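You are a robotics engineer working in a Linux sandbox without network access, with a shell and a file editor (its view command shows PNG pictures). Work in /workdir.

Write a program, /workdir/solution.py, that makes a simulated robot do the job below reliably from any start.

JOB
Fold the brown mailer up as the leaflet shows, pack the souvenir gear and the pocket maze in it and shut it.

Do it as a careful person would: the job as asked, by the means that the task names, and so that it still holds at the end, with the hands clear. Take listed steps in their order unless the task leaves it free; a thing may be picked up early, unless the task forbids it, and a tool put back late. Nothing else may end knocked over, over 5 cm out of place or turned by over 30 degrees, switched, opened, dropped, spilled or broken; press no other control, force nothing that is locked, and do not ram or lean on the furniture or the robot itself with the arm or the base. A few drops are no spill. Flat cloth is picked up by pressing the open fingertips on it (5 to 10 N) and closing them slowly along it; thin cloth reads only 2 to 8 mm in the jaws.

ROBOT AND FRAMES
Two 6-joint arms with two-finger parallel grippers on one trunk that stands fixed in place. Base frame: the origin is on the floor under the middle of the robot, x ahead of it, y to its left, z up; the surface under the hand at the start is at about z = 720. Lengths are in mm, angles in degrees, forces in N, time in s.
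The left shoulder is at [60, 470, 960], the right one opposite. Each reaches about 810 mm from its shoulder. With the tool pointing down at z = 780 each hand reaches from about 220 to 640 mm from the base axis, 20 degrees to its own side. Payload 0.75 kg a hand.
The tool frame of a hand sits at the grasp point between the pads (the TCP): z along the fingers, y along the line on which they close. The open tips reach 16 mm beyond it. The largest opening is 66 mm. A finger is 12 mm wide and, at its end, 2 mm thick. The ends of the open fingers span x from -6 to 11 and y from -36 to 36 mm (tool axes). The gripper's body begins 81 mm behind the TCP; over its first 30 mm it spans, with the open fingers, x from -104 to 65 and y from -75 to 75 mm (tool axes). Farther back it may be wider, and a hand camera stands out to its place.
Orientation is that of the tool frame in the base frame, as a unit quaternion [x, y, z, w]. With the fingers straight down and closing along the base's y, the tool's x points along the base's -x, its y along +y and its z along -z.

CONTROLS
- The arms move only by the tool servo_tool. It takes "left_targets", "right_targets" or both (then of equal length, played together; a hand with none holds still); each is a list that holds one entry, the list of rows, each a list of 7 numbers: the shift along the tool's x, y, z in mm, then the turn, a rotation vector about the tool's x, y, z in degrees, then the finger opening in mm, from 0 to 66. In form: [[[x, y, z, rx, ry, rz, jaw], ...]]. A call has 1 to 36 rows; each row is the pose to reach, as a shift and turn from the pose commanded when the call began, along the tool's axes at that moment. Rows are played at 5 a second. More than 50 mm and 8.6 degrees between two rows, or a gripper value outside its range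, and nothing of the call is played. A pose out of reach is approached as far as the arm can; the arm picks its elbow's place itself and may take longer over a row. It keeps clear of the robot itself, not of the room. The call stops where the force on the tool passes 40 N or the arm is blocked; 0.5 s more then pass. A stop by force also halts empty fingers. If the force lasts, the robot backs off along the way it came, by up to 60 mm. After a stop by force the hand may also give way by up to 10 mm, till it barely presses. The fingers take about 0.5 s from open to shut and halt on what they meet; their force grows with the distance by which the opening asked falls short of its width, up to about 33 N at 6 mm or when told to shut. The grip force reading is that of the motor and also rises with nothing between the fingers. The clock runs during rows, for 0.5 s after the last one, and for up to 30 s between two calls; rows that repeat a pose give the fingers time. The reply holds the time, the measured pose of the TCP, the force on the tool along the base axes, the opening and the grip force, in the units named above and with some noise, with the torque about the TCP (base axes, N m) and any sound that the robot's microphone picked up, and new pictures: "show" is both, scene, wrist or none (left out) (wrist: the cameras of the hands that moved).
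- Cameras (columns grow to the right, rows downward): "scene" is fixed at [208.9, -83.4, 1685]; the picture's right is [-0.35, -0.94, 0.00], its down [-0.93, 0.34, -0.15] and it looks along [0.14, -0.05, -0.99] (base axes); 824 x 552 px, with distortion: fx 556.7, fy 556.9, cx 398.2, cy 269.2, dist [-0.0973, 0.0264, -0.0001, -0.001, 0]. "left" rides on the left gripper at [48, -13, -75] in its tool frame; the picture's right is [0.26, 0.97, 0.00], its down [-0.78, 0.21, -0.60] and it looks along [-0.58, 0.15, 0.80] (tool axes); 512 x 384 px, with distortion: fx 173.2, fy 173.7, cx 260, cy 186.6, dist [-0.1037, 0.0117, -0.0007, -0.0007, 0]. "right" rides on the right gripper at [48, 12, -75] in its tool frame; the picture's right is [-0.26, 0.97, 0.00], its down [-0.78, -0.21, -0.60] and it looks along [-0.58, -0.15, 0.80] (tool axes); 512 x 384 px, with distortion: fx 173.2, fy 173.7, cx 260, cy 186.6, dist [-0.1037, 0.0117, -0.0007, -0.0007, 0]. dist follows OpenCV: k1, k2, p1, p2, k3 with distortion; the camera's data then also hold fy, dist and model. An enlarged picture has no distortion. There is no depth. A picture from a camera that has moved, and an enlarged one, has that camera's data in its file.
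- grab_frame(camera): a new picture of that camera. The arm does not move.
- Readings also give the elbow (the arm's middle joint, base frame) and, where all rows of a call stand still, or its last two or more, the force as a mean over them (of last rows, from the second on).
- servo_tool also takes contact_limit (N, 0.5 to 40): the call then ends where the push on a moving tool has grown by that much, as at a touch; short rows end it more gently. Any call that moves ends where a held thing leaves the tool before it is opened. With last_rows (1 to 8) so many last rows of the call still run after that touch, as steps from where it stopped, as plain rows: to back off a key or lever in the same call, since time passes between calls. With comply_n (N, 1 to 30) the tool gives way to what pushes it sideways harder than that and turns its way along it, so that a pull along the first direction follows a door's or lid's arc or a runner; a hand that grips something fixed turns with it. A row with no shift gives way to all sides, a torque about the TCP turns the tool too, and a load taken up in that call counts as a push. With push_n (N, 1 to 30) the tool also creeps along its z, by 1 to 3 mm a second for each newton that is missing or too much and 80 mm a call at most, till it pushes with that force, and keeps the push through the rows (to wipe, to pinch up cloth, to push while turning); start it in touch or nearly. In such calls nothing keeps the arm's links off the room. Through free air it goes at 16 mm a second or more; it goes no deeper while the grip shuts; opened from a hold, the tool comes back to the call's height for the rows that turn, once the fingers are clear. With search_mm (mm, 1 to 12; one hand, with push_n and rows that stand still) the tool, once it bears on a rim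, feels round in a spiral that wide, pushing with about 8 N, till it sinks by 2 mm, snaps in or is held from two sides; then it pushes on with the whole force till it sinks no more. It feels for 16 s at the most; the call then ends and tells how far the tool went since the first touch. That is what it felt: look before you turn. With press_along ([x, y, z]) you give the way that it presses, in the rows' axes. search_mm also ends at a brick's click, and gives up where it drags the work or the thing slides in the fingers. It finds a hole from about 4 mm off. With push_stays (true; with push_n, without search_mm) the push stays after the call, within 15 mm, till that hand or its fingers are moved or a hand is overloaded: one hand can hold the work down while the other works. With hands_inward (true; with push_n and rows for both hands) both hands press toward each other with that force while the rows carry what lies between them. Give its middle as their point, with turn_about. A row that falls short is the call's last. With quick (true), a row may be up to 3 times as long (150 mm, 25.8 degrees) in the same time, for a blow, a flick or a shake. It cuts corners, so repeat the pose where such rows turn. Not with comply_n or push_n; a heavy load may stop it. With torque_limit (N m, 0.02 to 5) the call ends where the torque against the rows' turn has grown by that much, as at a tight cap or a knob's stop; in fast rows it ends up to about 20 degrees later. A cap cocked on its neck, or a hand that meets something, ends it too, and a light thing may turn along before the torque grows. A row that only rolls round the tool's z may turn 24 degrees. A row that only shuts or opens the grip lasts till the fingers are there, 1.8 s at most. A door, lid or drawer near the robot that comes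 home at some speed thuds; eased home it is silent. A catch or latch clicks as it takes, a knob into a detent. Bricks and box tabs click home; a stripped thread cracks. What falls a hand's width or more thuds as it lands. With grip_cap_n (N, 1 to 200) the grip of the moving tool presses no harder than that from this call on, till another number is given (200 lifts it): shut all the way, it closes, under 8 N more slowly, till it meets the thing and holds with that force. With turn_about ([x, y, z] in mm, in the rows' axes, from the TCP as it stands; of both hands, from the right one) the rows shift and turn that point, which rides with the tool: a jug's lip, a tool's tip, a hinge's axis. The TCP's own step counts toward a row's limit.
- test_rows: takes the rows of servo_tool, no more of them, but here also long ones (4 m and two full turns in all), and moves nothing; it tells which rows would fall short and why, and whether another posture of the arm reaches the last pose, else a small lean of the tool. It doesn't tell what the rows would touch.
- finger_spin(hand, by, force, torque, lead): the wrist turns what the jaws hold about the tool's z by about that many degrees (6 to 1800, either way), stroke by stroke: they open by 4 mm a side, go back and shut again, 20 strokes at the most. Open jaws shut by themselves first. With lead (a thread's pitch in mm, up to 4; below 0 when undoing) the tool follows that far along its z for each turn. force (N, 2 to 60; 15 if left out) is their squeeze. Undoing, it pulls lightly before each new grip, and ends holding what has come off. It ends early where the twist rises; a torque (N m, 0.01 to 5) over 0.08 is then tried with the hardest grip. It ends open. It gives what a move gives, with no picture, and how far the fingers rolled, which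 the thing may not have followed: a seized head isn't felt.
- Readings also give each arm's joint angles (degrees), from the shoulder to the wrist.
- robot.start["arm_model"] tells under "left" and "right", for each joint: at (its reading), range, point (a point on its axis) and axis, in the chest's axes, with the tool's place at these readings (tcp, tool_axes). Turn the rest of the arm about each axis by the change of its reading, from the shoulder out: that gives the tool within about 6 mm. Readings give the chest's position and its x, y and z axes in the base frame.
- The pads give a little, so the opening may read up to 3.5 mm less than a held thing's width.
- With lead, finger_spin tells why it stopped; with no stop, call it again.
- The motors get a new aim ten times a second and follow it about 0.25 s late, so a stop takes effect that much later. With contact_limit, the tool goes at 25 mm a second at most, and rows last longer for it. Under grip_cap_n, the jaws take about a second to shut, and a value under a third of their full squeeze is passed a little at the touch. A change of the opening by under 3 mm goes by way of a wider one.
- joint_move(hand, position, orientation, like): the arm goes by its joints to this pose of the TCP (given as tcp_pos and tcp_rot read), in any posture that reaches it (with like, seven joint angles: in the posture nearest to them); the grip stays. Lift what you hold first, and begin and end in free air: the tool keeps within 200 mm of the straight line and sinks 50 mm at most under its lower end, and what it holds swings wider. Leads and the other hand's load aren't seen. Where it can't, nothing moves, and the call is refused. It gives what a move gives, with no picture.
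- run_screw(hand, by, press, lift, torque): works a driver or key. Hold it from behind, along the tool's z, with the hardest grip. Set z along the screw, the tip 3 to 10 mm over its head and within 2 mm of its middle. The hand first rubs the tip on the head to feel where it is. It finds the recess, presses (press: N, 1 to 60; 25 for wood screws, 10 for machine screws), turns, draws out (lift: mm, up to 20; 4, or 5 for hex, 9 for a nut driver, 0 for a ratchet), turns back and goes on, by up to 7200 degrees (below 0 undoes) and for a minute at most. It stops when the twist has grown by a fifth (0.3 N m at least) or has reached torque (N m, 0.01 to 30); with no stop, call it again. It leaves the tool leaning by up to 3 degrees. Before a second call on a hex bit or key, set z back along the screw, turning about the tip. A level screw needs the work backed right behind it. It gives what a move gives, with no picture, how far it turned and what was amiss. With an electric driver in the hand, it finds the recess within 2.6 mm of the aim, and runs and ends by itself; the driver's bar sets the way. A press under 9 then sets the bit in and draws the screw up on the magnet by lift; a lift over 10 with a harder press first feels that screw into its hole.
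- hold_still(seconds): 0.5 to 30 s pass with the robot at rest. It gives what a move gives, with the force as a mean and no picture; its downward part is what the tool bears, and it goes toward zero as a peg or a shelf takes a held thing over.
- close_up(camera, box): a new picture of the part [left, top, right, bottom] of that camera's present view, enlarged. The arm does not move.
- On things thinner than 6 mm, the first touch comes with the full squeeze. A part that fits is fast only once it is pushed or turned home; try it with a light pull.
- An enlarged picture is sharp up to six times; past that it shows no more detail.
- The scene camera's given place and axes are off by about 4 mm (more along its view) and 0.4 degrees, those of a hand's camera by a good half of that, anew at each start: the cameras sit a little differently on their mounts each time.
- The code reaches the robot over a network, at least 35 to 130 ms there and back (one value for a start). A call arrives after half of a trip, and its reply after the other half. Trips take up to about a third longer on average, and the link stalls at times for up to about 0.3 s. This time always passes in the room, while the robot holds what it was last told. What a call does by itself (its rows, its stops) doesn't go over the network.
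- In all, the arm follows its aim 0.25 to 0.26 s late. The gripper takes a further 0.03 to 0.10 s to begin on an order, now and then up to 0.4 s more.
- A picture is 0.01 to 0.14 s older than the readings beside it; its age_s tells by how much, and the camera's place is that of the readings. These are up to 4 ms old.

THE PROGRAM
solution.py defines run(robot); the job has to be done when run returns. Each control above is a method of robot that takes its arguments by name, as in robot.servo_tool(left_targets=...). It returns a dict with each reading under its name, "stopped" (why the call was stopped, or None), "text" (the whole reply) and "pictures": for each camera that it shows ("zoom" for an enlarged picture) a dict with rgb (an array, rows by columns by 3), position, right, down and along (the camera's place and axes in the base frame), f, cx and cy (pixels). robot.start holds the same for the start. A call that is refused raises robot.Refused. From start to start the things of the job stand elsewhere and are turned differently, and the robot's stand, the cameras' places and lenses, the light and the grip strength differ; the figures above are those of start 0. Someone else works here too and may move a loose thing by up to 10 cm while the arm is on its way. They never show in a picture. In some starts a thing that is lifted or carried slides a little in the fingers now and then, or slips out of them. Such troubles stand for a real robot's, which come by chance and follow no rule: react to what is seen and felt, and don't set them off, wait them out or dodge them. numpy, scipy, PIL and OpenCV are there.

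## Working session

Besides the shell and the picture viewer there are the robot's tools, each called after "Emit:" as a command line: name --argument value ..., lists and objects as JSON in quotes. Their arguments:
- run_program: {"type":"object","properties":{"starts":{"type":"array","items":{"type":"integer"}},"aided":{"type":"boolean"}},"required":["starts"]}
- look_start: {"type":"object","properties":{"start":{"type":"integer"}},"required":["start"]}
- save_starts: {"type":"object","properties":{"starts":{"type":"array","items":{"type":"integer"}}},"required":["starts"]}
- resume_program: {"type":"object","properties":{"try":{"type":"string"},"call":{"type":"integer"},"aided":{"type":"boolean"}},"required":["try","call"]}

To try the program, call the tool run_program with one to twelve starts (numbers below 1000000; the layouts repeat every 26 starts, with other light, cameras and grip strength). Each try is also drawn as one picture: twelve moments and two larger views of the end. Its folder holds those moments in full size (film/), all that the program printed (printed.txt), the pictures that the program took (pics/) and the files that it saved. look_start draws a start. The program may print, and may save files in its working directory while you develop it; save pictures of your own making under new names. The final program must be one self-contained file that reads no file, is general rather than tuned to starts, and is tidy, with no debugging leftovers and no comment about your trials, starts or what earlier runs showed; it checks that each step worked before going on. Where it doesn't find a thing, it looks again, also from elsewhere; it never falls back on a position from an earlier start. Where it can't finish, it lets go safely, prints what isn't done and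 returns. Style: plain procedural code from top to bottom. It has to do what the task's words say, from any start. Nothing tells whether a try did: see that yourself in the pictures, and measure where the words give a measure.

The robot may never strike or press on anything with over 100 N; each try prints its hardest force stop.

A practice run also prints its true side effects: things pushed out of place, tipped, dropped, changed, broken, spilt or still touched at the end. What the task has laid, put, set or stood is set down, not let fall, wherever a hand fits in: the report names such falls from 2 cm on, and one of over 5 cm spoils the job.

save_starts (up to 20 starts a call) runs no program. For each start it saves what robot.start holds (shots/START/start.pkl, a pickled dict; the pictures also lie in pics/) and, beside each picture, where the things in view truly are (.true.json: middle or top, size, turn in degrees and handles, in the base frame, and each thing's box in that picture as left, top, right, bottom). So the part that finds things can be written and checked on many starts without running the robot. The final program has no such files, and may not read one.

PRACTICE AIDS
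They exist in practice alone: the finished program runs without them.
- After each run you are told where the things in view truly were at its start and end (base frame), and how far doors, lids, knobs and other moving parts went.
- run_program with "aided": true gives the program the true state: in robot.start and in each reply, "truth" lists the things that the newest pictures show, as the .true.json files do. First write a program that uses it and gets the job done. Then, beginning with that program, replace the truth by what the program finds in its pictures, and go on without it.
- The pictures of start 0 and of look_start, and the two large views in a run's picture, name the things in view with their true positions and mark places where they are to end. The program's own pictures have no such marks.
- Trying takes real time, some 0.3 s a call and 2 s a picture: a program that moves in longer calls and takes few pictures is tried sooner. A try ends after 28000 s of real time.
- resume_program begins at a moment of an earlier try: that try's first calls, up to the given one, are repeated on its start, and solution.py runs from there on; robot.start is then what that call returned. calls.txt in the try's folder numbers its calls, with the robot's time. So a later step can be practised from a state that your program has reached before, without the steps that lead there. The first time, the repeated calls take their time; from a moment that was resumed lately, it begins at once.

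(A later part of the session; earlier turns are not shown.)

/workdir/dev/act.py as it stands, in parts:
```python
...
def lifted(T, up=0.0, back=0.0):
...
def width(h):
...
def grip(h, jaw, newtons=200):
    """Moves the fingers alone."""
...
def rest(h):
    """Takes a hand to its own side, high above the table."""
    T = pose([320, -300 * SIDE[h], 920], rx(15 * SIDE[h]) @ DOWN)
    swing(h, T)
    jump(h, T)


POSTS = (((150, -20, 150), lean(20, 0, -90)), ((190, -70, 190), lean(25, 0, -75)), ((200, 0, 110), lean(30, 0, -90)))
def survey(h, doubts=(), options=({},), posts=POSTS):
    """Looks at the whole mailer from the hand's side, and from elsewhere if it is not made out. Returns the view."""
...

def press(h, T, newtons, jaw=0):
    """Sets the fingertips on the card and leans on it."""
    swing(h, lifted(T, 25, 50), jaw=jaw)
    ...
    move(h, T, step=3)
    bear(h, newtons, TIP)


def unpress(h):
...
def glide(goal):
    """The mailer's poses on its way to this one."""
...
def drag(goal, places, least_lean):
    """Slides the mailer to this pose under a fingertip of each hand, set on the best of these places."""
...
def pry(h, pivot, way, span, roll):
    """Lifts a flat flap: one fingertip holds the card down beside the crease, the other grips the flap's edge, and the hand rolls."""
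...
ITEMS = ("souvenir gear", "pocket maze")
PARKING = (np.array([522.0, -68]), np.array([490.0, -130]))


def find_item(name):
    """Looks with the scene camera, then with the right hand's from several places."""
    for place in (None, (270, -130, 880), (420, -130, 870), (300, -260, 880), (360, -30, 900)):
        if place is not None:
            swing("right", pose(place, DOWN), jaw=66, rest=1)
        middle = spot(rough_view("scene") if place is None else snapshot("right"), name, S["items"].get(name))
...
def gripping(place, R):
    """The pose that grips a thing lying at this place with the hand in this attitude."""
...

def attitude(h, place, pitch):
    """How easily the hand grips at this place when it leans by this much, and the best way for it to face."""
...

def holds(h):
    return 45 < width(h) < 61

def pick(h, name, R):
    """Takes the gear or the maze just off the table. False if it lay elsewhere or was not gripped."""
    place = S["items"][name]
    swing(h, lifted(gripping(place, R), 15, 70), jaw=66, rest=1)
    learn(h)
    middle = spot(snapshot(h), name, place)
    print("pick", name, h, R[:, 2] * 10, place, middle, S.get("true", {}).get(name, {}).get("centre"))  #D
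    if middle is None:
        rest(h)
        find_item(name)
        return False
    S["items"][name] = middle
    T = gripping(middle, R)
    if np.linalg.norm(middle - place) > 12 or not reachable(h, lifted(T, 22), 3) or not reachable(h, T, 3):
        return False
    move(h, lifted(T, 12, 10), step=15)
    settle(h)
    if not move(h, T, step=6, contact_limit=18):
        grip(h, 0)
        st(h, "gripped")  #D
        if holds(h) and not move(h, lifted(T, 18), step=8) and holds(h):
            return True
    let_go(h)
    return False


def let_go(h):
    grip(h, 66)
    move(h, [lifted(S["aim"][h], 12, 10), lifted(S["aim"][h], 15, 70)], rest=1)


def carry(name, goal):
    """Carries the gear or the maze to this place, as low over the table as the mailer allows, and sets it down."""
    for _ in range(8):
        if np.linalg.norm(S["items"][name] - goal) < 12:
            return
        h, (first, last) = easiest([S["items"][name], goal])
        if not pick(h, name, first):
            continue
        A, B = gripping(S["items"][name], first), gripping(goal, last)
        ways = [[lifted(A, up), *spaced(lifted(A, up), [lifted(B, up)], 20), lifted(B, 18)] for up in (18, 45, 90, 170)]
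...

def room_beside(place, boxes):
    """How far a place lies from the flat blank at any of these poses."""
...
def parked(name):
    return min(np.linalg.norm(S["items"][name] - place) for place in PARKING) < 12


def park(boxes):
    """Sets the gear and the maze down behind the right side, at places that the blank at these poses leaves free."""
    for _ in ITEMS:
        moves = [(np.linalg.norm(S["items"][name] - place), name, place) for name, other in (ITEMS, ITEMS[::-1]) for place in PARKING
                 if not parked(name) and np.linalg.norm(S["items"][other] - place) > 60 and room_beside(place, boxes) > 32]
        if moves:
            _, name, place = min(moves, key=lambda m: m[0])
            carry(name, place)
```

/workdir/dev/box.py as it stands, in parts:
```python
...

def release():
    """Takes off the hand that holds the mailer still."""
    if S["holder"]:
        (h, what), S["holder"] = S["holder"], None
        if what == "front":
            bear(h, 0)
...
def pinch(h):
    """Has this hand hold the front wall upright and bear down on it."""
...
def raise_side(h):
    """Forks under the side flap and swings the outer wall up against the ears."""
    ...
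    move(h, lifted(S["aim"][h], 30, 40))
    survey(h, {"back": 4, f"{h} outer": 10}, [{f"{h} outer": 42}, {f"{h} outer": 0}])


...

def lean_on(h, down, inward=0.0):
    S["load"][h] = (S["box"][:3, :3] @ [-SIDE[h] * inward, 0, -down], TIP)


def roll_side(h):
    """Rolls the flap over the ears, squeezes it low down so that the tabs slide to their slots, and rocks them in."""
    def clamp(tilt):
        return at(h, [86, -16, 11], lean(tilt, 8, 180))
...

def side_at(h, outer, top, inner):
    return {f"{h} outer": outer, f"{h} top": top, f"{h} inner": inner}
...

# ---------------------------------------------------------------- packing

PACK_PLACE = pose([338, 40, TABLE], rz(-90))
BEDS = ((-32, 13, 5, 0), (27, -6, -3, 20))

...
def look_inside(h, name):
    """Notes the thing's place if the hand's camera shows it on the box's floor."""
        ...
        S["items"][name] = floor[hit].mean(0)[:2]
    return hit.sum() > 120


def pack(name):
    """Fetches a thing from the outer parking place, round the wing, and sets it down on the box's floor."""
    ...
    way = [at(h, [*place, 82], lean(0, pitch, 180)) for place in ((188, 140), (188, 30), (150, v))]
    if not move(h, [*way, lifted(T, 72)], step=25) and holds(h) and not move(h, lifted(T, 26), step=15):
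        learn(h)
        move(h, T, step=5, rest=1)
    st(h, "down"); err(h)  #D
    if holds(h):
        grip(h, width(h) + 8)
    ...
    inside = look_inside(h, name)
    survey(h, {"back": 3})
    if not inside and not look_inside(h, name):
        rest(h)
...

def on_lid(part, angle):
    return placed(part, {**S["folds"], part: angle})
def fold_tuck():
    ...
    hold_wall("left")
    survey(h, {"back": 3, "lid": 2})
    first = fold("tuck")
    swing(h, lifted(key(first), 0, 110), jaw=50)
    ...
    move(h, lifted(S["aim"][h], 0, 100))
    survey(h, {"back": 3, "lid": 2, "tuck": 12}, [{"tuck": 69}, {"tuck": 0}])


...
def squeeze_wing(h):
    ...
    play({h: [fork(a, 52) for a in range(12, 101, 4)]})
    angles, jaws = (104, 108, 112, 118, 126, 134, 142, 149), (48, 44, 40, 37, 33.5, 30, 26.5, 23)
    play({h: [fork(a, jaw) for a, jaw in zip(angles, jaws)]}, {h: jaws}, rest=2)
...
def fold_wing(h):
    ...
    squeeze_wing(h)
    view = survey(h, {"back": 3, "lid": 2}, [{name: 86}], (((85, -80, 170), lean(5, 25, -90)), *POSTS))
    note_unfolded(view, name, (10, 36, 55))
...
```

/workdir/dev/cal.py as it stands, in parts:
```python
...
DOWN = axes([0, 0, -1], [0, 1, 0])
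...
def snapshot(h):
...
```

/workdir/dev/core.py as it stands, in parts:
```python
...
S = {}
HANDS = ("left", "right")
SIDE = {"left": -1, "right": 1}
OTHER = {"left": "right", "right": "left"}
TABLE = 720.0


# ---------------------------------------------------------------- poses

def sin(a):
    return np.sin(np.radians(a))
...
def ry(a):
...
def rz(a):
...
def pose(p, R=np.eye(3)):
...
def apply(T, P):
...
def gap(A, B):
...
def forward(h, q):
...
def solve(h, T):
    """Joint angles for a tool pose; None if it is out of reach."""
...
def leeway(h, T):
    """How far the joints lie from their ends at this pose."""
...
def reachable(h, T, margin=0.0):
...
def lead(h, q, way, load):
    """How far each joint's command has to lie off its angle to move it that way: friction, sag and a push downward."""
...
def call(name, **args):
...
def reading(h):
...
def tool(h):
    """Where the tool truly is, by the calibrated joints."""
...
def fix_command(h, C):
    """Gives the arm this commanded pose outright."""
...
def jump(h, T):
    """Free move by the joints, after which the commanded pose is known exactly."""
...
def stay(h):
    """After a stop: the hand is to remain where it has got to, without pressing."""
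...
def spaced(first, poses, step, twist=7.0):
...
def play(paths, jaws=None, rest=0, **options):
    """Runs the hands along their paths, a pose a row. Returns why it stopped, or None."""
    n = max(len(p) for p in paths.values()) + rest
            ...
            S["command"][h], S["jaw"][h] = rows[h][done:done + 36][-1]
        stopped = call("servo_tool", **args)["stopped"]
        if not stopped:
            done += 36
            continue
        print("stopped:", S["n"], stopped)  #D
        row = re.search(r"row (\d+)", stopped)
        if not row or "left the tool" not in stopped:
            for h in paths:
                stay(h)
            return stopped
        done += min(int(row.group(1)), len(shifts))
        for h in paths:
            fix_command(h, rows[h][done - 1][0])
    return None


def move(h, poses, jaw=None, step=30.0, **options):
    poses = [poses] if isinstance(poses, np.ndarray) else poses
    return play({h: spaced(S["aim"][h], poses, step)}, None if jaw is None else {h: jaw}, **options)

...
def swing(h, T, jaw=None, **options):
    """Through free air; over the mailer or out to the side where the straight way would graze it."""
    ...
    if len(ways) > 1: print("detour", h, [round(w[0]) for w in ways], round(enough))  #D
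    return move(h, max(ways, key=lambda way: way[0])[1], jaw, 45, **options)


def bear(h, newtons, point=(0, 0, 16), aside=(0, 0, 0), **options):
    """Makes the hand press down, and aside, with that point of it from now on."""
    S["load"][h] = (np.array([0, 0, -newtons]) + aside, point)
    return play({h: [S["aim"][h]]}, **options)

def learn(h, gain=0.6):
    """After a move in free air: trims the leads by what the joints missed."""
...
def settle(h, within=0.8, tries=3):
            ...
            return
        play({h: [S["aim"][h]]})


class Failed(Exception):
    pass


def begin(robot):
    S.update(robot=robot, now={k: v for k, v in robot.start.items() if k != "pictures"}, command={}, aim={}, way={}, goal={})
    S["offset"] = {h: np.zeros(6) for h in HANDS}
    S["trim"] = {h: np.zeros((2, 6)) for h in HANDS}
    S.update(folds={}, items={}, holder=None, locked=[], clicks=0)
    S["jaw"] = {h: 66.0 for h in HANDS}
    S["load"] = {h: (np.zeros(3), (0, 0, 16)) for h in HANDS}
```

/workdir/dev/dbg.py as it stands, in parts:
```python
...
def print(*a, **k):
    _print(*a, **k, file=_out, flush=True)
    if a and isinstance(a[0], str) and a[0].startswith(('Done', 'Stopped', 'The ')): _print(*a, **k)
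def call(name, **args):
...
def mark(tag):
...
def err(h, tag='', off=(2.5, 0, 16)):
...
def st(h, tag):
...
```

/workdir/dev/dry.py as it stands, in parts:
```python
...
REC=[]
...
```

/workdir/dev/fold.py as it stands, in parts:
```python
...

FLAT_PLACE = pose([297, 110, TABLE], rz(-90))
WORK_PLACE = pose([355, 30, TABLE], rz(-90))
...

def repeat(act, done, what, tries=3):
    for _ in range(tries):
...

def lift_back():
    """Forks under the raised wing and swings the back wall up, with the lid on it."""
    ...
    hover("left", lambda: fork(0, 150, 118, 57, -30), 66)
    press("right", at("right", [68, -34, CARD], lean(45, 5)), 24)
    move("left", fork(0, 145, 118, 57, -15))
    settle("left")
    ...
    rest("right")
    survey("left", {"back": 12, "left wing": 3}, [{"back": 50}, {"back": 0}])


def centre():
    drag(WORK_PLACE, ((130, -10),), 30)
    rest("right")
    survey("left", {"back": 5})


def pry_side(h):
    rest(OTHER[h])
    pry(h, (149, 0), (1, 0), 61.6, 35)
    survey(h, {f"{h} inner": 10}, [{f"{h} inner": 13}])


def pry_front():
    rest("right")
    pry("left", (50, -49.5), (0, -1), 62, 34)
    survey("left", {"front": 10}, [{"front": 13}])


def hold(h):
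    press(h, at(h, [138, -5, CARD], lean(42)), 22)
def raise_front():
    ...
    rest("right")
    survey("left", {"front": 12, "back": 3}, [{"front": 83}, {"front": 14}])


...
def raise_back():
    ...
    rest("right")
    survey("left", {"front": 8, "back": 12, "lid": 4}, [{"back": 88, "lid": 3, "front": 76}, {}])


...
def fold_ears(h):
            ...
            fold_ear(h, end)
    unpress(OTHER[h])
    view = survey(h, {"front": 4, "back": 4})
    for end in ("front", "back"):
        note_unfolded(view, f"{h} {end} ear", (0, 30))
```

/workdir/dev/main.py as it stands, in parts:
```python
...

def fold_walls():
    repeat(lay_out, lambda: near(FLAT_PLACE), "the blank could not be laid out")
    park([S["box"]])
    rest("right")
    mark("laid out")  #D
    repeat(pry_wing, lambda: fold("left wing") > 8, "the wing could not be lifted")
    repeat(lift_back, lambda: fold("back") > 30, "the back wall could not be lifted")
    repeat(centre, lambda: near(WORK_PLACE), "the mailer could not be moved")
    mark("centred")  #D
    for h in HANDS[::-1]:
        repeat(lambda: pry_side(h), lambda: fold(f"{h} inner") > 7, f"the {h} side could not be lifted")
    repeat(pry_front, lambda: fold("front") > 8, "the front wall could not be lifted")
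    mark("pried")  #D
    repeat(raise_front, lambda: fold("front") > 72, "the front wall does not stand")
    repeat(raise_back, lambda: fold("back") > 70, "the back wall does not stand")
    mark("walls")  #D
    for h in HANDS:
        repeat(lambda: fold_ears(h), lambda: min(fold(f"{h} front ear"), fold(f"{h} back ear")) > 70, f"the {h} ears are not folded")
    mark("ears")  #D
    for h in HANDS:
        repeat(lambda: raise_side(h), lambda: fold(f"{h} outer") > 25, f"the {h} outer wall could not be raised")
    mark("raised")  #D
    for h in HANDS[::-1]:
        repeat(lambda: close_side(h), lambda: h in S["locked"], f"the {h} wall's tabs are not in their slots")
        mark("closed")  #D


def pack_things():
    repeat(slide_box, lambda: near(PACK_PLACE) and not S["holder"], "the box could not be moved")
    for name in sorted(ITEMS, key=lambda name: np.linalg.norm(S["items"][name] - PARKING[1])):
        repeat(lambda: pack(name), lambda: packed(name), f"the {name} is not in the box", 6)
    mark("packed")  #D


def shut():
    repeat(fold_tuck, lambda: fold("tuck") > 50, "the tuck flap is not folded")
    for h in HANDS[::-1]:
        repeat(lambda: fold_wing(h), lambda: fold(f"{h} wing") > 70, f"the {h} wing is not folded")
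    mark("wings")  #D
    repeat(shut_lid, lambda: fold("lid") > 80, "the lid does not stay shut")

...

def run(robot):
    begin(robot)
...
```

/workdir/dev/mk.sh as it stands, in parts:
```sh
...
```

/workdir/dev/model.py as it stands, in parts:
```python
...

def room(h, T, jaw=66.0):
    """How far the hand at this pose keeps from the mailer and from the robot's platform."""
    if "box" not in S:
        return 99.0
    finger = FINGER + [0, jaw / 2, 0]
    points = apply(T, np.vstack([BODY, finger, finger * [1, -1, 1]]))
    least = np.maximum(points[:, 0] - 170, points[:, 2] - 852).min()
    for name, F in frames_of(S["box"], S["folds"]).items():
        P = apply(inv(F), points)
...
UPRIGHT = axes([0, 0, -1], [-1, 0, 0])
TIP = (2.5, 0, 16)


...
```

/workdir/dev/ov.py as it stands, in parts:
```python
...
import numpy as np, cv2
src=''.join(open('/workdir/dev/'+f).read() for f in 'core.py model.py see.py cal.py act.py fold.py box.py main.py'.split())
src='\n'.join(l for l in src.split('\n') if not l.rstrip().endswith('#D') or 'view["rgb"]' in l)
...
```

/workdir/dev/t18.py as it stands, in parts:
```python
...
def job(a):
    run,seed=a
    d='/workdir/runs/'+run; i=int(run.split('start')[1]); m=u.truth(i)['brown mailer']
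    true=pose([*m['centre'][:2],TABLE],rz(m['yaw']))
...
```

```bash
cd /workdir/dev; python - <<'E'
import re
def sub(f,a,b,n=1):
    s=open(f).read(); assert s.count(a)>=1,(f,a); assert n==0 or s.count(a)==n,(f,a,s.count(a)); open(f,'w').write(s.replace(a,b))
# core
sub('core.py','''        stopped = call("servo_tool", **args)["stopped"]
        if not stopped:
            done += 36
            continue
        print("stopped:", S["n"], stopped)  #D
        row = re.search(r"row (\\d+)", stopped)
        if not row or "left the tool" not in stopped:
            for h in paths:
                stay(h)
            return stopped
        done += min(int(row.group(1)), len(shifts))
        for h in paths:
            fix_command(h, rows[h][done - 1][0])
    return None
''','''        reply = call("servo_tool", **args)
        stopped = reply["stopped"] or ("a row fell short" if "short by" in reply["text"] else None)
        if not stopped:
            done += 36
            continue
        print("stopped:", S["n"], stopped)  #D
        row = re.search(r"row (\\d+)", stopped)
        if not row or "left the tool" not in stopped:
            for h in paths:
                stay(h)
            raise Failed(stopped)
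        done += min(int(row.group(1)), len(shifts))
        for h in paths:
            fix_command(h, rows[h][done - 1][0])
''')
sub('core.py','''"""Runs the hands along their paths, a pose a row. Returns why it stopped, or None."""''','''"""Runs the hands along their paths, a pose a row."""''')
sub('core.py','    return play({h: spaced','    play({h: spaced')
sub('core.py','    return move(h, max(ways','    move(h, max(ways')
sub('core.py','    return play({h: [S["aim"][h]]}, **options)','    play({h: [S["aim"][h]]})')
sub('core.py','def bear(h, newtons, point=(0, 0, 16), aside=(0, 0, 0), **options):','def bear(h, newtons, point=(0, 0, 16), aside=(0, 0, 0)):')
sub('core.py','''class Failed(Exception):
    pass


''','')
sub('core.py','''TABLE = 720.0
''','''TABLE = 720.0


class Failed(Exception):
    pass
''')
# model
sub('model.py','''def room(h, T, jaw=66.0):
    """How far the hand at this pose keeps from the mailer and from the robot's platform."""
    if "box" not in S:
        return 99.0
    finger = FINGER + [0, jaw / 2, 0]
    points = apply(T, np.vstack([BODY, finger, finger * [1, -1, 1]]))
    least = np.maximum(points[:, 0] - 170, points[:, 2] - 852).min()
''','''def hand_points(T, jaw):
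    finger = FINGER + [0, jaw / 2, 0]
    return apply(T, np.vstack([BODY, finger, finger * [1, -1, 1]]))


def off_platform(h, T, jaw=66.0):
    """How far the hand at this pose keeps from the robot's platform, as the robot reckons it from its motors."""
    q = solve(h, T)
    points = hand_points(T if q is None else forward(h, q - S["offset"][h]), jaw)
    return float(np.maximum(points[:, 0] - 178, points[:, 2] - 856).min())


def room(h, T, jaw=66.0):
    """How far the hand at this pose keeps from the mailer and from the robot's platform."""
    if "box" not in S:
        return 99.0
    points, least = hand_points(T, jaw), off_platform(h, T, jaw)
''')
E
cat > t19.py <<'E'
from ov import *
S.update(offset={h:np.zeros(6) for h in HANDS},trim={h:np.zeros((2,6)) for h in HANDS},folds={})
S['box']=pose([299,110,720],rz(-90))
for R,v in ((lean(45,5),-34),(lean(46,2),-31)):
  T=at('right',[68,v,CARD],R)
  print([round(off_platform('right',E,0),1) for E in (T,lifted(T,9),lifted(T,25,50))])
  q=solve('right',T)
  for way in (np.ones(6),-np.ones(6),np.array([1,-1,1,-1,1,-1]),np.array([-1,1,1,1,1,1])):
    for F in (0,24):
      print('  ',way,F,round(off_platform('right',forward('right',q+lead('right',q,way,(np.array([0,0,-F]),TIP))),0),1))
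import glob,json
for d in sorted(glob.glob('/workdir/shots/*'),key=lambda d:int(d.split('/')[-1])):
    t={}
    for f in glob.glob(d+'/pics/*.true.json'):
        j=json.load(open(f)); j=j if isinstance(j,list) else j.get('things',j)
        for x in j: t[x['name']]=x
    g=[t.get(n,{}).get('centre') for n in (*ITEMS,'brown mailer')]
    print(d.split('/')[-1],g,t.get('brown mailer',{}).get('yaw'), None if None in g[:2] else round(np.linalg.norm(np.subtract(g[0],g[1]))))
E
python t19.py
```

```text
[16.0, 16.0, 11.6]
   [1. 1. 1. 1. 1. 1.] 0 14.3
   [1. 1. 1. 1. 1. 1.] 24 7.1
   [-1. -1. -1. -1. -1. -1.] 0 21.4
   [-1. -1. -1. -1. -1. -1.] 24 15.9
   [ 1 -1  1 -1  1 -1] 0 16.4
   [ 1 -1  1 -1  1 -1] 24 10.3
   [-1  1  1  1  1  1] 0 16.3
   [-1  1  1  1  1  1] 24 9.0
[24.6, 24.6, 22.9]
   [1. 1. 1. 1. 1. 1.] 0 22.9
   [1. 1. 1. 1. 1. 1.] 24 15.5
   [-1. -1. -1. -1. -1. -1.] 0 30.4
   [-1. -1. -1. -1. -1. -1.] 24 24.6
   [ 1 -1  1 -1  1 -1] 0 25.2
   [ 1 -1  1 -1  1 -1] 24 18.8
   [-1  1  1  1  1  1] 0 24.8
   [-1  1  1  1  1  1] 24 17.3
0 [[303.0, -281.0, 728.0], [506.0, -253.0, 728.0], [318.0, -67.0, 721.0]] -59.0 205
1 [[458.0, -71.0, 728.0], [569.0, 41.0, 728.0], [388.0, 223.0, 721.0]] -64.0 158
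2 [[293.0, -111.0, 731.0], [559.0, -127.0, 728.0], [335.0, 81.0, 721.0]] -109.0 266
3 [[404.0, -101.0, 728.0], [526.0, -84.0, 728.0], [299.0, 157.0, 721.0]] -68.0 123
4 [[286.0, -186.0, 730.0], [531.0, -117.0, 728.0], [325.0, -11.0, 721.0]] -58.0 255
5 [[323.0, -282.0, 728.0], [437.0, -141.0, 731.0], [289.0, 23.0, 721.0]] -113.0 181
6 [[231.0, -217.0, 728.0], [491.0, -206.0, 728.0], [307.0, -39.0, 721.0]] -83.0 260
7 [[359.0, -144.0, 728.0], [507.0, -49.0, 728.0], [388.0, 144.0, 721.0]] -90.0 176
8 [[447.0, -124.0, 728.0], [601.0, -73.0, 728.0], [320.0, 51.0, 721.0]] -80.0 162
9 [[364.0, -175.0, 728.0], [524.0, -168.0, 730.0], [362.0, 40.0, 721.0]] -124.0 160
10 [[487.0, -99.0, 728.0], [591.0, -236.0, 728.0], [402.0, 178.0, 722.0]] -55.0 172
11 [[373.0, -141.0, 728.0], [608.0, -125.0, 728.0], [365.0, 141.0, 721.0]] -97.0 236
12 [[374.0, -241.0, 728.0], [529.0, -222.0, 728.0], [352.0, -6.0, 721.0]] -56.0 156
13 [[355.0, -179.0, 728.0], [478.0, -153.0, 728.0], [369.0, 113.0, 722.0]] -69.0 126
14 [[350.0, -147.0, 728.0], [614.0, -109.0, 728.0], [366.0, 133.0, 721.0]] -96.0 267
15 [[346.0, -194.0, 728.0], [560.0, -167.0, 728.0], [349.0, 135.0, 721.0]] -60.0 216
16 [[257.0, -81.0, 728.0], [543.0, -23.0, 728.0], [320.0, 151.0, 721.0]] -67.0 292
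17 [[220.0, -204.0, 728.0], [354.0, -204.0, 728.0], [264.0, 71.0, 721.0]] -110.0 134
18 [[325.0, -117.0, 731.0], [518.0, -125.0, 728.0], [353.0, 89.0, 721.0]] -81.0 193
19 [[343.0, -168.0, 728.0], [489.0, -111.0, 728.0], [348.0, 142.0, 722.0]] -77.0 157
20 [[334.0, -167.0, 728.0], [474.0, -200.0, 728.0], [305.0, 98.0, 721.0]] -91.0 144
21 [[393.0, -141.0, 730.0], [571.0, -43.0, 731.0], [323.0, 22.0, 721.0]] -90.0 203
22 [[337.0, -220.0, 728.0], [448.0, -142.0, 731.0], [360.0, 27.0, 721.0]] -127.0 136
23 [[378.0, -250.0, 728.0], [591.0, -198.0, 728.0], [297.0, -27.0, 721.0]] -95.0 219
24 [[325.0, -133.0, 728.0], [504.0, -106.0, 728.0], [385.0, 130.0, 721.0]] -87.0 181
25 [[371.0, -122.0, 728.0], [258.0, -39.0, 731.0], [336.0, 153.0, 721.0]] -106.0 140
```

```bash
cd /workdir/dev; cat > ed.py <<'E'
def sub(f,a,b,n=1):
    s=open(f).read(); assert s.count(a)>=1,(f,a); assert n==0 or s.count(a)==n,(f,a,s.count(a)); open(f,'w').write(s.replace(a,b))
def between(f,a,b,new):
    s=open(f).read(); i=s.index(a); j=s.index(b,i) if b else len(s); open(f,'w').write(s[:i]+new+s[j:])
E
python - <<'E'
from ed import *
sub('act.py','''    swing(h, T)
    jump(h, T)
''','''    if gap(S["aim"][h], T)[0] > 1:
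        swing(h, T)
        jump(h, T)


def clear_hands():
    """Sets down what is held, lets go and takes both hands away, the one that holds the mailer last."""
    for h in sorted(HANDS, key=lambda h: -S["load"][h][0][2]):
        try:
            if S["jaw"][h] == 0 and holds(h):
                set_down(h)
            bear(h, 0)
            grip(h, min(66, width(h) + 24))
            up = lifted(S["aim"][h], 50, 30)
            if up[2, 3] < 940 and reachable(h, up):
                move(h, up, step=15)
            rest(h)
        except (Failed, S["robot"].Refused) as trouble:
            print(f"The {h} hand is not back at rest: {trouble}")
    S["holder"] = None


def step(act, done, what, tries=3):
    """Does a step of the job till a look shows it done."""
    for _ in range(tries):
        try:
            act()
        except (Failed, S["robot"].Refused) as trouble:
            print(f"The step broke off: {trouble}")
            clear_hands()
        if done():
            return
    raise Failed(what)
''')
sub('act.py','''def press(h, T, newtons, jaw=0):
    """Sets the fingertips on the card and leans on it."""''','''def lean_on(h, down, inward=0.0):
    """Makes the fingertips press down, and toward the mailer's middle, in the moves that follow."""
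    S["load"][h] = (S["box"][:3, :3] @ [-SIDE[h] * inward, 0, -down], TIP)


def press(h, T, newtons, jaw=0, inward=0.0):
    """Sets the fingertips on the card and leans on it."""''')
sub('act.py','''    bear(h, newtons, TIP)
''','''    lean_on(h, newtons, inward)
    move(h, T)
    err(h, "press")  #D
    if gap(tool(h), T)[0] > 10:
        raise Failed(f"the {h} hand found no hold")
''')
sub('box.py','''def lean_on(h, down, inward=0.0):
    S["load"][h] = (S["box"][:3, :3] @ [-SIDE[h] * inward, 0, -down], TIP)


''','')
sub('act.py','''PARKING = (np.array([522.0, -68]), np.array([490.0, -130]))
''','''PARKING = np.array([[522.0, -68], [490, -130]])
RELAYS = np.array([[400.0, -110], [470, -10], [380, 0], [310, -120]])
''')
between('act.py','def attitude(','def holds(','''def attitude(h, place, pitch, other):
    """How easily the hand grips at this place when it leans by this much, and the best way for it to face."""
    options = []
    for off in (0, 15, -15, 30, -30, 50, -50, -70):
        R = rz(np.degrees(np.arctan2(place[1] + 470 * SIDE[h], place[0] - 60)) + SIDE[h] * off) @ ry(-pitch) @ DOWN
        T = gripping(place, R)
        beside_other = np.linalg.norm(apply(T, [[2, 36, 12], [2, -36, 12]])[:, :2] - other, axis=1).min() - 32
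        ease = min(16, leeway(h, T), leeway(h, lifted(T, 25)), beside_other)
        if ease > 0:
            ease = min(ease, off_platform(h, T) - 4, room(h, lifted(T, 18)) - 4, room(h, lifted(T, 15, 70)) - 4)
        options.append((ease - abs(off) / 30 - abs(pitch) / 20 - (h == "left"), R))
        if ease == 16:
            break
    return max(options, key=lambda option: option[0])


def next_leg(name, goal):
    """The hand, its two attitudes and the place for the next stretch of a thing's way: the goal, or a relay if that is easier."""
    other = S["items"][ITEMS[name == ITEMS[0]]]

    def attitudes(place):
        return {(h, pitch): attitude(h, place, pitch, other) for h in HANDS for pitch in range(-24, 49, 4)}

    def easiest(first, last):
        key = max(first, key=lambda key: min(first[key][0], last[key][0]))
        return min(first[key][0], last[key][0]), key[0], first[key][1], last[key][1]

    here, there = attitudes(S["items"][name]), attitudes(goal)
    legs = [(*easiest(here, there), goal)]
    for relay in RELAYS if legs[0][0] < 5 else ():
        if min(np.linalg.norm(relay - place) for place in S["items"].values()) > 70:
            between = attitudes(relay)
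            ease, *leg = easiest(here, between)
            legs.append((min(ease, easiest(between, there)[0]) - 2, *leg, relay))
    ease, *leg = max(legs, key=lambda leg: leg[0])
    print("leg", name, [round(leg[0], 1) for leg in legs])  #D
    if ease < -4:
        raise Failed(f"the {name} lies out of reach")
    return leg


''')
between('act.py','def pick(','def room_beside','''def pick(h, name, R):
    """Takes the gear or the maze just off the table. False if it lay elsewhere or was not gripped."""
    place = S["items"][name]
    rest(OTHER[h])
    swing(h, lifted(gripping(place, R), 15, 70), jaw=66, rest=1)
    learn(h)
    middle = spot(snapshot(h), name, place)
    print("pick", name, h, R[:, 2] * 10, place, middle, S.get("true", {}).get(name, {}).get("centre"))  #D
    if middle is None:
        find_item(name)
        return False
    S["items"][name] = middle
    T = gripping(middle, R)
    if np.linalg.norm(middle - place) > 12 or not reachable(h, lifted(T, 22)) or not reachable(h, T):
        return False
    move(h, lifted(T, 12, 10), step=15)
    settle(h)
    move(h, T, step=6, contact_limit=18)
    grip(h, 0)
    st(h, "gripped")  #D
    if holds(h):
        move(h, lifted(T, 18), step=8)
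    if not holds(h):
        let_go(h)
    return holds(h)


def set_down(h):
    """Lowers what the hand holds till it meets the table or the mailer."""
    try:
        move(h, pose([0, 0, TABLE + 24 - S["aim"][h][2, 3]]) @ S["aim"][h], step=5, contact_limit=12)
    except Failed:
        pass


def let_go(h):
    grip(h, 66)
    move(h, [lifted(S["aim"][h], 12, 10), lifted(S["aim"][h], 15, 70)], rest=1)


def carry(name, goal):
    """Carries the gear or the maze to this place, as low over the table as the mailer allows, and sets it down."""
    for _ in range(8):
        if np.linalg.norm(S["items"][name] - goal) < 12:
            return
        h, first, last, place = next_leg(name, goal)
        if not pick(h, name, first):
            continue
        A, B = gripping(S["items"][name], first), gripping(place, last)
        ways = [[lifted(A, up), *spaced(lifted(A, up), [lifted(B, up)], 20), lifted(B, 18)] for up in (18, 45, 90, 170)]
        move(h, max(ways, key=lambda way: min(12, *(room(h, T) if reachable(h, T) else -1 for T in way))), step=20)
        if holds(h):
            move(h, lifted(B, -1), step=6)
            S["items"][name] = place
        let_go(h)
        middle = spot(snapshot(h), name, place)
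        print("carried", name, middle)  #D
        if middle is None:
            find_item(name)
        else:
            S["items"][name] = middle
    raise Failed(f"the {name} could not be moved")


''')
sub('act.py','''    """Looks with the scene camera, then with the right hand's from several places."""
''','''    """Looks with the scene camera, then with the right hand's from several places."""
    for h in HANDS:
        rest(h)
''')
E
sed -n 1,60p act.py >/dev/null; grep -n "20 - S" main.py
```

```text
52:                move(h, lifted(S["aim"][h], TABLE + 20 - S["aim"][h][2, 3]), step=5, contact_limit=12)
```

```bash
cd /workdir/dev; python - <<'E'
from ed import *
sub('core.py','''                stay(h)
            raise Failed(stopped)
''','''                stay(h)
            if "contact_limit" in options:
                return
            raise Failed(stopped)
''')
sub('core.py','''"""Runs the hands along their paths, a pose a row."""''','''"""Runs the hands along their paths, a pose a row. Any stop but a touch that was asked for ends the step."""''')
between('core.py','def begin(',None,'''def begin(robot):
    S.update(robot=robot, now={k: v for k, v in robot.start.items() if k != "pictures"}, folds={}, items={}, holder=None, clicks=0, goal={})
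    S["command"] = {h: reading(h) for h in HANDS}
    S["aim"] = {h: reading(h) for h in HANDS}
    S["way"] = {h: np.zeros(6) for h in HANDS}
    S["offset"] = {h: np.zeros(6) for h in HANDS}
    S["trim"] = {h: np.zeros((2, 6)) for h in HANDS}
    S["jaw"] = {h: 66.0 for h in HANDS}
    S["load"] = {h: (np.zeros(3), TIP) for h in HANDS}
''')
sub('core.py','def bear(h, newtons, point=(0, 0, 16), aside=(0, 0, 0)):','def bear(h, newtons, point=TIP, aside=(0, 0, 0)):')
sub('model.py','TIP = (2.5, 0, 16)\n','')
sub('core.py','TABLE = 720.0\n','TABLE = 720.0\nTIP = (2.5, 0, 16)\n')
between('act.py','def set_down(','def let_go','')
sub('act.py','''                set_down(h)
''','''                move(h, lifted(S["aim"][h], TABLE + 24 - S["aim"][h][2, 3]), step=5, contact_limit=12)
''')
sub('act.py','''    grip(h, 0)
    st(h, "gripped")  #D
    if holds(h):
        move(h, lifted(T, 18), step=8)
''','''    if gap(tool(h), T)[0] < 6:
        grip(h, 0)
    st(h, "gripped")  #D
    if holds(h):
        move(h, lifted(T, 18), step=8)
''')
between('act.py','def park(',None,'''def park(boxes):
    """Sets the gear and the maze down behind the right side, at places that the blank at these poses leaves free."""
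    for _ in range(3):
        moves = [(np.linalg.norm(S["items"][name] - place) + detour, name, place) for name, other in (ITEMS, ITEMS[::-1])
                 for places, detour, margin in ((PARKING, 0, 32), (RELAYS[:1], 999, -99)) for place in places
                 if not parked(name) and np.linalg.norm(S["items"][other] - place) > 60 and room_beside(place, boxes) > margin]
        if moves:
            _, name, place = min(moves, key=lambda m: m[0])
            carry(name, place)
''')
E
```

```text
(no output)
```

```bash
cd /workdir/dev; python - <<'E'
from ed import *
between('act.py','def park(',None,'''def park(boxes):
    """Sets the gear and the maze down behind the right side, at places that the blank at these poses leaves free."""
    for _ in ITEMS:
        moves = [(np.linalg.norm(S["items"][name] - place), name, place) for name, other in (ITEMS, ITEMS[::-1]) for place in PARKING
                 if not parked(name) and np.linalg.norm(S["items"][other] - place) > 60 and room_beside(place, boxes) > 32]
        if moves:
            _, name, place = min(moves, key=lambda m: m[0])
            carry(name, place)
''')
sub('act.py','for place in PARKING) < 12','for place in PARKING) < 9')
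sub('act.py','- goal) < 12:','- goal) < 9:')

# fold.py
sub('fold.py','pose([297, 110','pose([299, 110')
between('fold.py','def repeat(','def lift_back','''def lies_at(h, goal):
    """Looks whether the mailer lies at this pose."""
    rest(OTHER[h])
    survey(h, {"back": 4} if fold("back") > 20 else {})
    distance, angle = gap(S["box"], goal)
    return distance < 11 and angle < 3.5


def stands(h, name, angle, least, others=()):
    """Looks whether a crease has come to about this angle, and lies beyond the least."""
    survey(h, {name: 11, **dict(others)}, [{name: angle}, {}])
    return fold(name) > least


def lay_out():
    park(glide(FLAT_PLACE))
    rest("right")
    survey("left")
    rest("left")
    riding = {name: apply(inv(S["box"]), [*place, TABLE]) for name, place in S["items"].items() if room_beside(place, [S["box"]]) < 0}
    drag(FLAT_PLACE, ((125, 30), (125, -25), (185, 20), (185, -20), (55, 160)), 0)
    S["items"].update({name: apply(FLAT_PLACE, place)[:2] for name, place in riding.items()})


def pry_wing():
    rest("right")
    pry("left", (69, 173), (1, 0), 58, 34)


''')
sub('fold.py','''    press("right", at("right", [68, -34, CARD], lean(45, 5)), 24)
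''','''    T = at("right", [68, -31, CARD], lean(46, 2))
    press("right", pose([max(0, 13 - off_platform("right", T, 0)), 0, 0]) @ T, 24)
''')
between('fold.py','''    survey("left", {"back": 12, "left wing": 3}''','def hold(h)','''

def centre():
    drag(WORK_PLACE, ((130, -10),), 30)


def pry_side(h):
    rest(OTHER[h])
    pry(h, (149, 0), (1, 0), 61.6, 35)


def pry_front():
    rest("right")
    pry("left", (50, -49.5), (0, -1), 62, 34)


''')
sub('fold.py','''    survey("left", {"front": 12, "back": 3}, [{"front": 83}, {"front": 14}])
''','')
sub('fold.py','''    survey("left", {"front": 8, "back": 12, "lid": 4}, [{"back": 88, "lid": 3, "front": 76}, {}])
''','''    S["folds"]["front"] -= 6
''')
sub('fold.py','''    unpress(OTHER[h])
    view = survey(h, {"front": 4, "back": 4})
    for end in ("front", "back"):
        note_unfolded(view, f"{h} {end} ear", (0, 30))
''','''    unpress(OTHER[h])


def ears_in(h):
    view, names = survey(h, {"front": 4, "back": 4}), (f"{h} front ear", f"{h} back ear")
    for name in names:
        note_unfolded(view, name, (0, 30))
    return min(fold(name) for name in names) > 70
''')

# box.py
sub('box.py','''    survey(h, {"back": 4, f"{h} outer": 10}, [{f"{h} outer": 42}, {f"{h} outer": 0}])
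''','')
between('box.py','def side_at(','# ---------------------------------------------------------------- packing','''def side_closed(h):
    """Looks whether a side wall stands rolled over, has sprung half open or lies as before."""
    parts = (f"{h} outer", f"{h} top", f"{h} inner", f"{h} front ear", f"{h} back ear")
    survey(h, {"back": 4}, [dict(zip(parts, angles)) for angles in ((89.5, 83, 96, 89.5, 89.5), (51, 50, 50, 82, 82), ())])
    return fold(f"{h} top") > 70


def close_side(h):
    pinch(OTHER[h])
    if not side_closed(h):
        if fold(f"{OTHER[h]} top") < 70:
            push_back(h, 92, 3)
        S["clicks"] = 0
        roll_side(h)
        if not side_closed(h):
            return
    press(h, at(h, [84, -25, 63], lean(15, 8, 225)), 22)
    truth("pressed", (h,))  #D
    unpress(h)


''')
sub('box.py','BEDS = ((-32, 13, 5, 0)','BEDS = ((-28, 13, 7, 0)')
sub('box.py','''    release()
    survey("right", {"back": 4})


def packed''','''    release()


def packed''')
sub('box.py','''    if not move(h, [*way, lifted(T, 72)], step=25) and holds(h) and not move(h, lifted(T, 26), step=15):
        learn(h)
''','''    move(h, [*way, lifted(T, 72)], step=25)
    if holds(h):
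        move(h, lifted(T, 26), step=15)
        learn(h)
''')
between('box.py','''    grip(h, 66)
    inside = look''','def on_lid','''    grip(h, 66)
    look_inside(h, name)


def lies_inside(name):
    """Looks whether a thing lies in the box, and if not, where it is."""
    survey("right", {"back": 3})
    if not packed(name) and not look_inside("right", name):
        find_item(name)
    return packed(name)


# ---------------------------------------------------------------- the lid

def hold_wall(h):
    """Has this hand lean on the outer edge of its side wall with both open fingertips."""
    if S["holder"] != (h, "side"):
        release()
        survey(h, {"back": 3})
        press(h, at(h, [87.5, -5, 63], lean(40, 4, 90)), 22, 46, 2)
        S["holder"] = (h, "side")


''')
sub('box.py','''    return hit.sum() > 120
''','''    return hit.sum() > 120
''')
sub('box.py','''    survey(h, {"back": 3, "lid": 2})
''','''    survey(h, {"back": 3})
''',2)
sub('box.py','''    survey(h, {"back": 3, "lid": 2, "tuck": 12}, [{"tuck": 69}, {"tuck": 0}])
''','')
sub('box.py','angles, jaws = (104, 108, 112, 118, 126, 134, 142, 149), (48, 44, 40, 37, 33.5, 30, 26.5, 23)','angles, jaws = (104, 108, 112, 118, 126, 134, 142, 149, 157), (48, 44, 40, 37, 33.5, 30, 26.5, 23, 18.5)')
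between('box.py','''    view = survey(h, {"back": 3, "lid": 2}, [{name: 86}]''',None,'''    S["folds"][name] = 90


def wing_square(h):
    view = survey(h, {"back": 3}, posts=(((85, -80, 170), lean(5, 25, -90)), *POSTS))
    note_unfolded(view, f"{h} wing", (10, 36, 55))
    return fold(f"{h} wing") > 70


def on_shutting(part, slope, tuck, r):
    """The place on the outside of the lid or the tuck flap, this far from its crease, with the lid sloping up by this angle."""
    return apply(placed(part, {"back": 91, "lid": 89 - slope, "tuck": tuck}), [15, PANELS[part][2] + r, 0])


def astride(h, slope, r, tuck=None, reach=35):
    """The pose with the rear fingertip on the lid, and the opening; with an angle for the tuck flap, the front one is on that."""
    rear = on_shutting("lid", slope, 0, r)
    span = np.array([0, -66.0, 0]) if tuck is None else on_shutting("tuck", slope, tuck, reach) - rear
    jaw = np.linalg.norm(span)
    return at(h, rear, rx(np.degrees(np.arctan2(-span[2], -span[1]))) @ lean(8, 0, -90), (6, -jaw / 2, 16)), jaw


def lead_lid(h, stations):
    """Moves astride the lid through these stations. False if something holds the hand back."""
    poses, jaws = zip(*(astride(h, *station) for station in stations))
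    play({h: poses}, {h: jaws}, rest=1)
    truth(f"lid {stations[-1]}", (h,)); err(h)  #D
    return gap(tool(h), poses[-1])[0] < 9


def lower_lid(h):
    """Brings the lid down till the wings are between the side walls. False if it is held back."""
    hold_wall(OTHER[h])
    survey(h, {"back": 3})
    first = max(180 - fold("back") - fold("lid"), 36)
    swing(h, lifted(astride(h, first + 12, 86)[0], 60), jaw=66)
    move(h, astride(h, first + 12, 86)[0], step=15)
    learn(h)
    return lead_lid(h, [(slope, 86) for slope in np.r_[first + 6:38:-2.5, 37]])


def leave_lid(h):
    """Lets the lid spring back under the fingertip and lifts the hand off."""
    lean_on(h, 0)
    lead_lid(h, [(slope, 86) for slope in range(40, 90, 5)])
    move(h, lifted(S["aim"][h], 50))


def crease_lid():
    """Bends the lid forward once, which takes the most force and shows whether the wings go in."""
    if not lower_lid("left"):
        S["folds"].update({f"{h} wing": 60 for h in HANDS})
    leave_lid("left")


def shut_lid():
    """Lowers the lid, bends the tuck flap in behind the front wall and presses the lid home."""
    h = "left"
    bend = [(36, 82), (36, 78), (36, 74), (36, 68, 62), *((36, 65, tuck) for tuck in (70, 79, 88, 96, 104, 111, 118))]
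    enter = [(34, 65, 118, 34), (32, 65, 118, 32), (30, 65, 118, 31), (28, 65, 118, 30), (25, 65, 116, 28), (22, 65, 113, 26),
             (19, 65, 109, 23), (16, 65, 105, 19), (13, 65, 100, 15)]
    lower = [(12, 65, 85, 14), (12, 65, 60, 14), *((slope, 67) for slope in range(11, -3, -2))]
    if not lower_lid(h):
        return leave_lid(h)
    for newtons, stations in ((3, bend), (6, enter), (6, lower)):
        lean_on(h, newtons)
        if not lead_lid(h, stations):
            break
    else:
        call("hold_still", seconds=5)
    bear(h, 0)
    move(h, lifted(S["aim"][h], TABLE + 200 - S["aim"][h][2, 3]), jaw=66, step=12)
    release()


def lid_shut():
    """Looks from the side whether the lid lies flat on the box."""
    rest("right")
    survey("left", {"lid": 5}, [{"back": 91, "lid": 91, "tuck": 88}, {"back": 91, "lid": 54, "tuck": 54}, {"back": 91, "lid": 25, "tuck": 69}])
    return fold("lid") > 84
''')
between('main.py','def fold_walls','def run(','''def fold_walls():
    step(lay_out, lambda: lies_at("left", FLAT_PLACE), "the blank could not be laid out")
    step(lambda: park([S["box"]]), lambda: all(parked(name) for name in ITEMS), "the gear and the maze could not be set aside")
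    mark("laid out")  #D
    step(pry_wing, lambda: stands("left", "left wing", 14, 8), "the wing could not be lifted")
    step(lift_back, lambda: stands("left", "back", 50, 30, {"left wing": 3}), "the back wall could not be lifted")
    step(centre, lambda: lies_at("left", WORK_PLACE), "the mailer could not be moved")
    mark("centred")  #D
    for h in HANDS[::-1]:
        step(lambda: pry_side(h), lambda: stands(h, f"{h} inner", 13, 7), f"the {h} side could not be lifted")
    step(pry_front, lambda: stands("left", "front", 13, 8), "the front wall could not be lifted")
    mark("pried")  #D
    step(raise_front, lambda: stands("left", "front", 83, 72, {"back": 3}), "the front wall does not stand")
    step(raise_back, lambda: stands("left", "back", 86, 70, {"front": 8}), "the back wall does not stand")
    mark("walls")  #D
    for h in HANDS:
        step(lambda: fold_ears(h), lambda: ears_in(h), f"the {h} ears are not folded")
    mark("ears")  #D
    for h in HANDS:
        step(lambda: raise_side(h), lambda: stands(h, f"{h} outer", 42, 25, {"back": 4}), f"the {h} outer wall could not be raised")
    mark("raised")  #D
    for h in HANDS[::-1]:
        step(lambda: close_side(h), lambda: side_closed(h) and S["clicks"] >= 2, f"the {h} wall's tabs are not in their slots")
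        mark("closed")  #D


def pack_things():
    step(slide_box, lambda: lies_at("right", PACK_PLACE), "the box could not be moved")
    for name in sorted(ITEMS, key=lambda name: np.linalg.norm(S["items"][name] - PARKING[1])):
        step(lambda: pack(name), lambda: lies_inside(name), f"the {name} is not in the box", 6)
    mark("packed")  #D


def shut():
    step(fold_tuck, lambda: stands("right", "tuck", 69, 50, {"back": 3}), "the tuck flap is not folded")
    for _ in range(3):
        for h in HANDS[::-1]:
            if fold(f"{h} wing") < 70:
                step(lambda: fold_wing(h), lambda: wing_square(h), f"the {h} wing is not folded")
        mark("wings")  #D
        step(crease_lid, lambda: stands("left", "lid", 27, 8, {"back": 5}), "the lid could not be bent")
        if fold("left wing") > 70:
            break
    mark("creased")  #D
    step(shut_lid, lid_shut, "the lid does not stay shut")


''')
sub('dbg.py',"('Done', 'Stopped', 'The ')","('Done', 'Stopped', 'The ')")
E
sh mk.sh main.py; python -m pyflakes ../solution.py 2>&1 | head; python -c "import ast;ast.parse(open('/workdir/solution.py').read())"; grep -n "locked" *.py | grep -v "^r\|^t\|^p"
```

```text
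python3.13: No module named pyflakes
```

```bash
cd /workdir/dev; cat > t20.py <<'E'
from ov import *
import glob,json,time
S.update(offset={h:np.zeros(6) for h in HANDS},trim={h:np.zeros((2,6)) for h in HANDS},folds={})
S['box']=pose([299,110,720],rz(-90))
def legs(place,goal):
    out=[]; S['items']={ITEMS[0]:np.array(place,float),ITEMS[1]:np.array([700.,300])}
    for _ in range(3):
        try: h,a,b,p=next_leg(ITEMS[0],goal)
        except Failed: return 'X'
        out.append('%s%d'%(h[0],round(np.degrees(np.arccos(-a[2,2])))))
        if (p==goal).all(): break
        S['items'][ITEMS[0]]=p
    return '>'.join(out)
t=time.time()
for p in ((569,41),(231,-217),(220,-204),(257,-81),(258,-39),(614,-109),(601,-73),(591,-236),(543,-23),(571,-43)):
    print(p,legs(p,PARKING[0]),legs(p,PARKING[1]),round(time.time()-t))
for y in range(120,-381,-50):
    print('%5d'%y,' '.join('%-8s'%legs((x,y),PARKING[1]) for x in (190,215,240,300,450,550,600,650,700)),flush=True)
E
python t20.py
```

```text
(569, 41) l40>r28 l40>r28 10
(231, -217) r24>r32 r24>r8 21
(220, -204) r24>r32 r24>r8 35
(257, -81) r32 r32 39
(258, -39) r28 r28 44
(614, -109) r36 r36 45
(601, -73) r40 r40 47
(591, -236) r28 r16 49
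(543, -23) r36 r36 51
(571, -43) r40 r40 52
  120 r4       r8       r36      r32      l12>r12  l24>r12  l36>r28  l44>r8   X       
   70 r36      r8       r40      r20      r40      l32>r28  l40>r28  l48>r8   X       
   20 r32      r24>r8   r44      r8       r32      l40>r28  l48>r8   X        X       
  -30 r28      r24>r8   r48      r8       r20      r36      r44      X        X       
  -80 r24      r24>r8   r48      r8       r8       r32      r40      r48      X       
 -130 r20      r24>r8   r16>r8   r8       r8       r20      r32      r40      r48     
 -180 X        r24>r8   r24>r8   r8       r8       r12      r28      r36      r48     
 -230 r28      r24>r8   r8       r8       r8       r8       r20      r32      r44     
 -280 X        r24>r8   r8       r4       r8       r8       r16      r28      r40     
 -330 r8       r24>r8   r8       r4       r8       r8       r8       r24      r36     
 -380 r4       r24>r8   r8       r4       r8       r8       r8       r24      r36     
```

```bash
cd /workdir/dev; python - <<'E'
from ed import *
sub('act.py','''        options.append((ease - abs(off) / 30 - abs(pitch) / 20 - (h == "left"), R))''','''        options.append((ease - abs(off) / 30 - abs(pitch) / 20 - (h == "left") if ease > 0 else -99, R))''')
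sub('act.py','if ease < -4:','if ease < -50:')
sub('act.py','range(-24, 49, 4)','range(-32, 53, 4)')
E
python t20.py
```

```text
(569, 41) l40>r28 l40>r28 17
(231, -217) r24>r32 r24>r8 38
(220, -204) r28>r32 r28>r8 58
(257, -81) r32 r32 65
(258, -39) r28 r28 72
(614, -109) r36 r36 75
(601, -73) r40 r40 77
(591, -236) r28 r16 80
(543, -23) r36 r36 83
(571, -43) r40 r40 85
  120 X        r52      r36      r32      l12>r12  l24>r12  l36>r28  l44>r8   X       
   70 X        r52      r40      r20      r40      l32>r28  l40>r28  l48>r8   X       
   20 X        r24>r8   r44      r8       r32      l40>r28  l48>r8   X        X       
  -30 r32>r8   r28>r8   r48      r8       r20      r36      r44      X        X       
  -80 r32>r8   r28>r8   r52      r8       r8       r32      r40      r48      X       
 -130 r32>r8   r28>r8   r16>r8   r8       r8       r20      r32      r40      r52     
 -180 X        r28>r8   r24>r8   r8       r8       r12      r28      r36      r48     
 -230 X        r28>r8   r8       r8       r8       r8       r20      r32      r44     
 -280 X        r28>r8   r8       r4       r8       r8       r16      r28      r40     
 -330 r32>r8   r28>r8   r8       r4       r8       r8       r8       r24      r36     
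 -380 X        r28>r8   r8       r4       r8       r8       r8       r24      r36     
```

```bash
cd /workdir/dev; cat p8.py; cat > p14.py <<'E'
from dry import *
S['offset']={h:np.zeros(6) for h in HANDS}
G['truth']=nop; G['grip']=nop
closed=sym(outer=89.5,top=83,inner=96,front_ear=89.5,back_ear=89.5,front=88,back=83)
def run(tag,act,folds,centre,hand=None,skip=(),holder=None):
    S['holder']=holder
    table(tag,lambda:(S.update(holder=holder),act()),folds,centre,6,4)
    S['holder']=holder; dry(act,pose([*centre,720],rz(-90)),folds)
    print('    platform',{h:round(min(off_platform(h,T,j) for k,T,j in REC if k==h)) for h in {r[0] for r in REC}})
for c in ((338,42),(315,50)):
    f={**closed,**sym(wing=90),'tuck':69}
    run('crease',G['crease_lid'],f,c)
    f={**f,'back':91,'lid':27}
    run('shut',G['shut_lid'],f,c)
    for h in HANDS:
        run('wing '+h,lambda:G['fold_wing'](h),{**f,**sym(wing=60),'lid':20},c)
        run('wing0 '+h,lambda:G['fold_wing'](h),{**closed,'tuck':69},c)
E
python p14.py
```

```text
from dry import *
g=lambda n:G[n]
for c in ((355,30),(355,15),(355,0)):
    print(c)
    for h in HANDS: table('side '+h,lambda:g('pry_side')(h),{'back':41},c)
    table('pry front',g('pry_front'),{'back':41},c)
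    table('front',g('raise_front'),{'back':41,'front':14},c)
    table('back',g('raise_back'),{'back':41,'front':82},c)
    for h in HANDS: table('ears '+h,lambda:g('fold_ears')(h),{'back':80,'front':82},c)
table('wing',g('pry_wing'),{},(297,110))
table('lift',g('lift_back'),{},(297,110))
crease       l:33 q2+@52 r:19 q5-@23  ||  l:30 q2+@56 6 -6 -4 r:15 q5-@24 -6 6 -4
    platform {'right': 68, 'left': 50}
shut         l:33 q5-@77 r:19 q5-@23  ||  l:30 q5-@82 -6 6 -4 r:15 q5-@24 -6 6 -4
    platform {'right': 68, 'left': 23}
wing left    f:-99 a pose is out of the left hand's reach  ||  f:-99 a pose is out of the left hand's reach -6 -6 -4
    platform {'right': 68}
wing0 left   l:23 q5-@58 r:19 q5-@23  ||  l:21 q5-@57 -6 -6 4 r:15 q5-@24 -6 6 -4
    platform {'right': 68, 'left': 92}
wing right   f:-99 a pose is out of the right hand's reach  ||  f:-99 a pose is out of the right hand's reach -6 -6 -4
    platform {'left': 65}
wing0 right  l:25 q5-@24 r:27 q2+@138  ||  l:21 q5-@25 -6 -6 4 r:23 q2+@137 6 6 4
    platform {'right': 92, 'left': 65}
crease       l:37 q2+@52 r:17 q5-@24  ||  l:34 q2+@54 6 -6 -4 r:13 q5-@23 -6 6 -4
    platform {'right': 47, 'left': 32}
shut         l:32 q5-@80 r:17 q5-@24  ||  l:29 q5-@82 6 6 -4 r:13 q5-@23 -6 6 -4
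    platform {'right': 47, 'left': 7}
wing left    f:-99 a pose is out of the left hand's reach  ||  f:-99 a pose is out of the left hand's reach -6 -6 -4
    platform {'right': 47}
wing0 left   l:21 q5-@60 r:17 q5-@24  ||  l:19 q5-@57 -6 6 4 r:13 q5-@23 -6 6 -4
    platform {'right': 47, 'left': 71}
wing right   f:-99 a pose is out of the right hand's reach  ||  f:-99 a pose is out of the right hand's reach -6 -6 -4
    platform {'left': 47}
wing0 right  l:24 q5-@24 r:27 q5-@69  ||  l:21 q5-@24 -6 -6 4 r:25 q5-@59 -6 -6 -4
    platform {'right': 71, 'left': 47}
```

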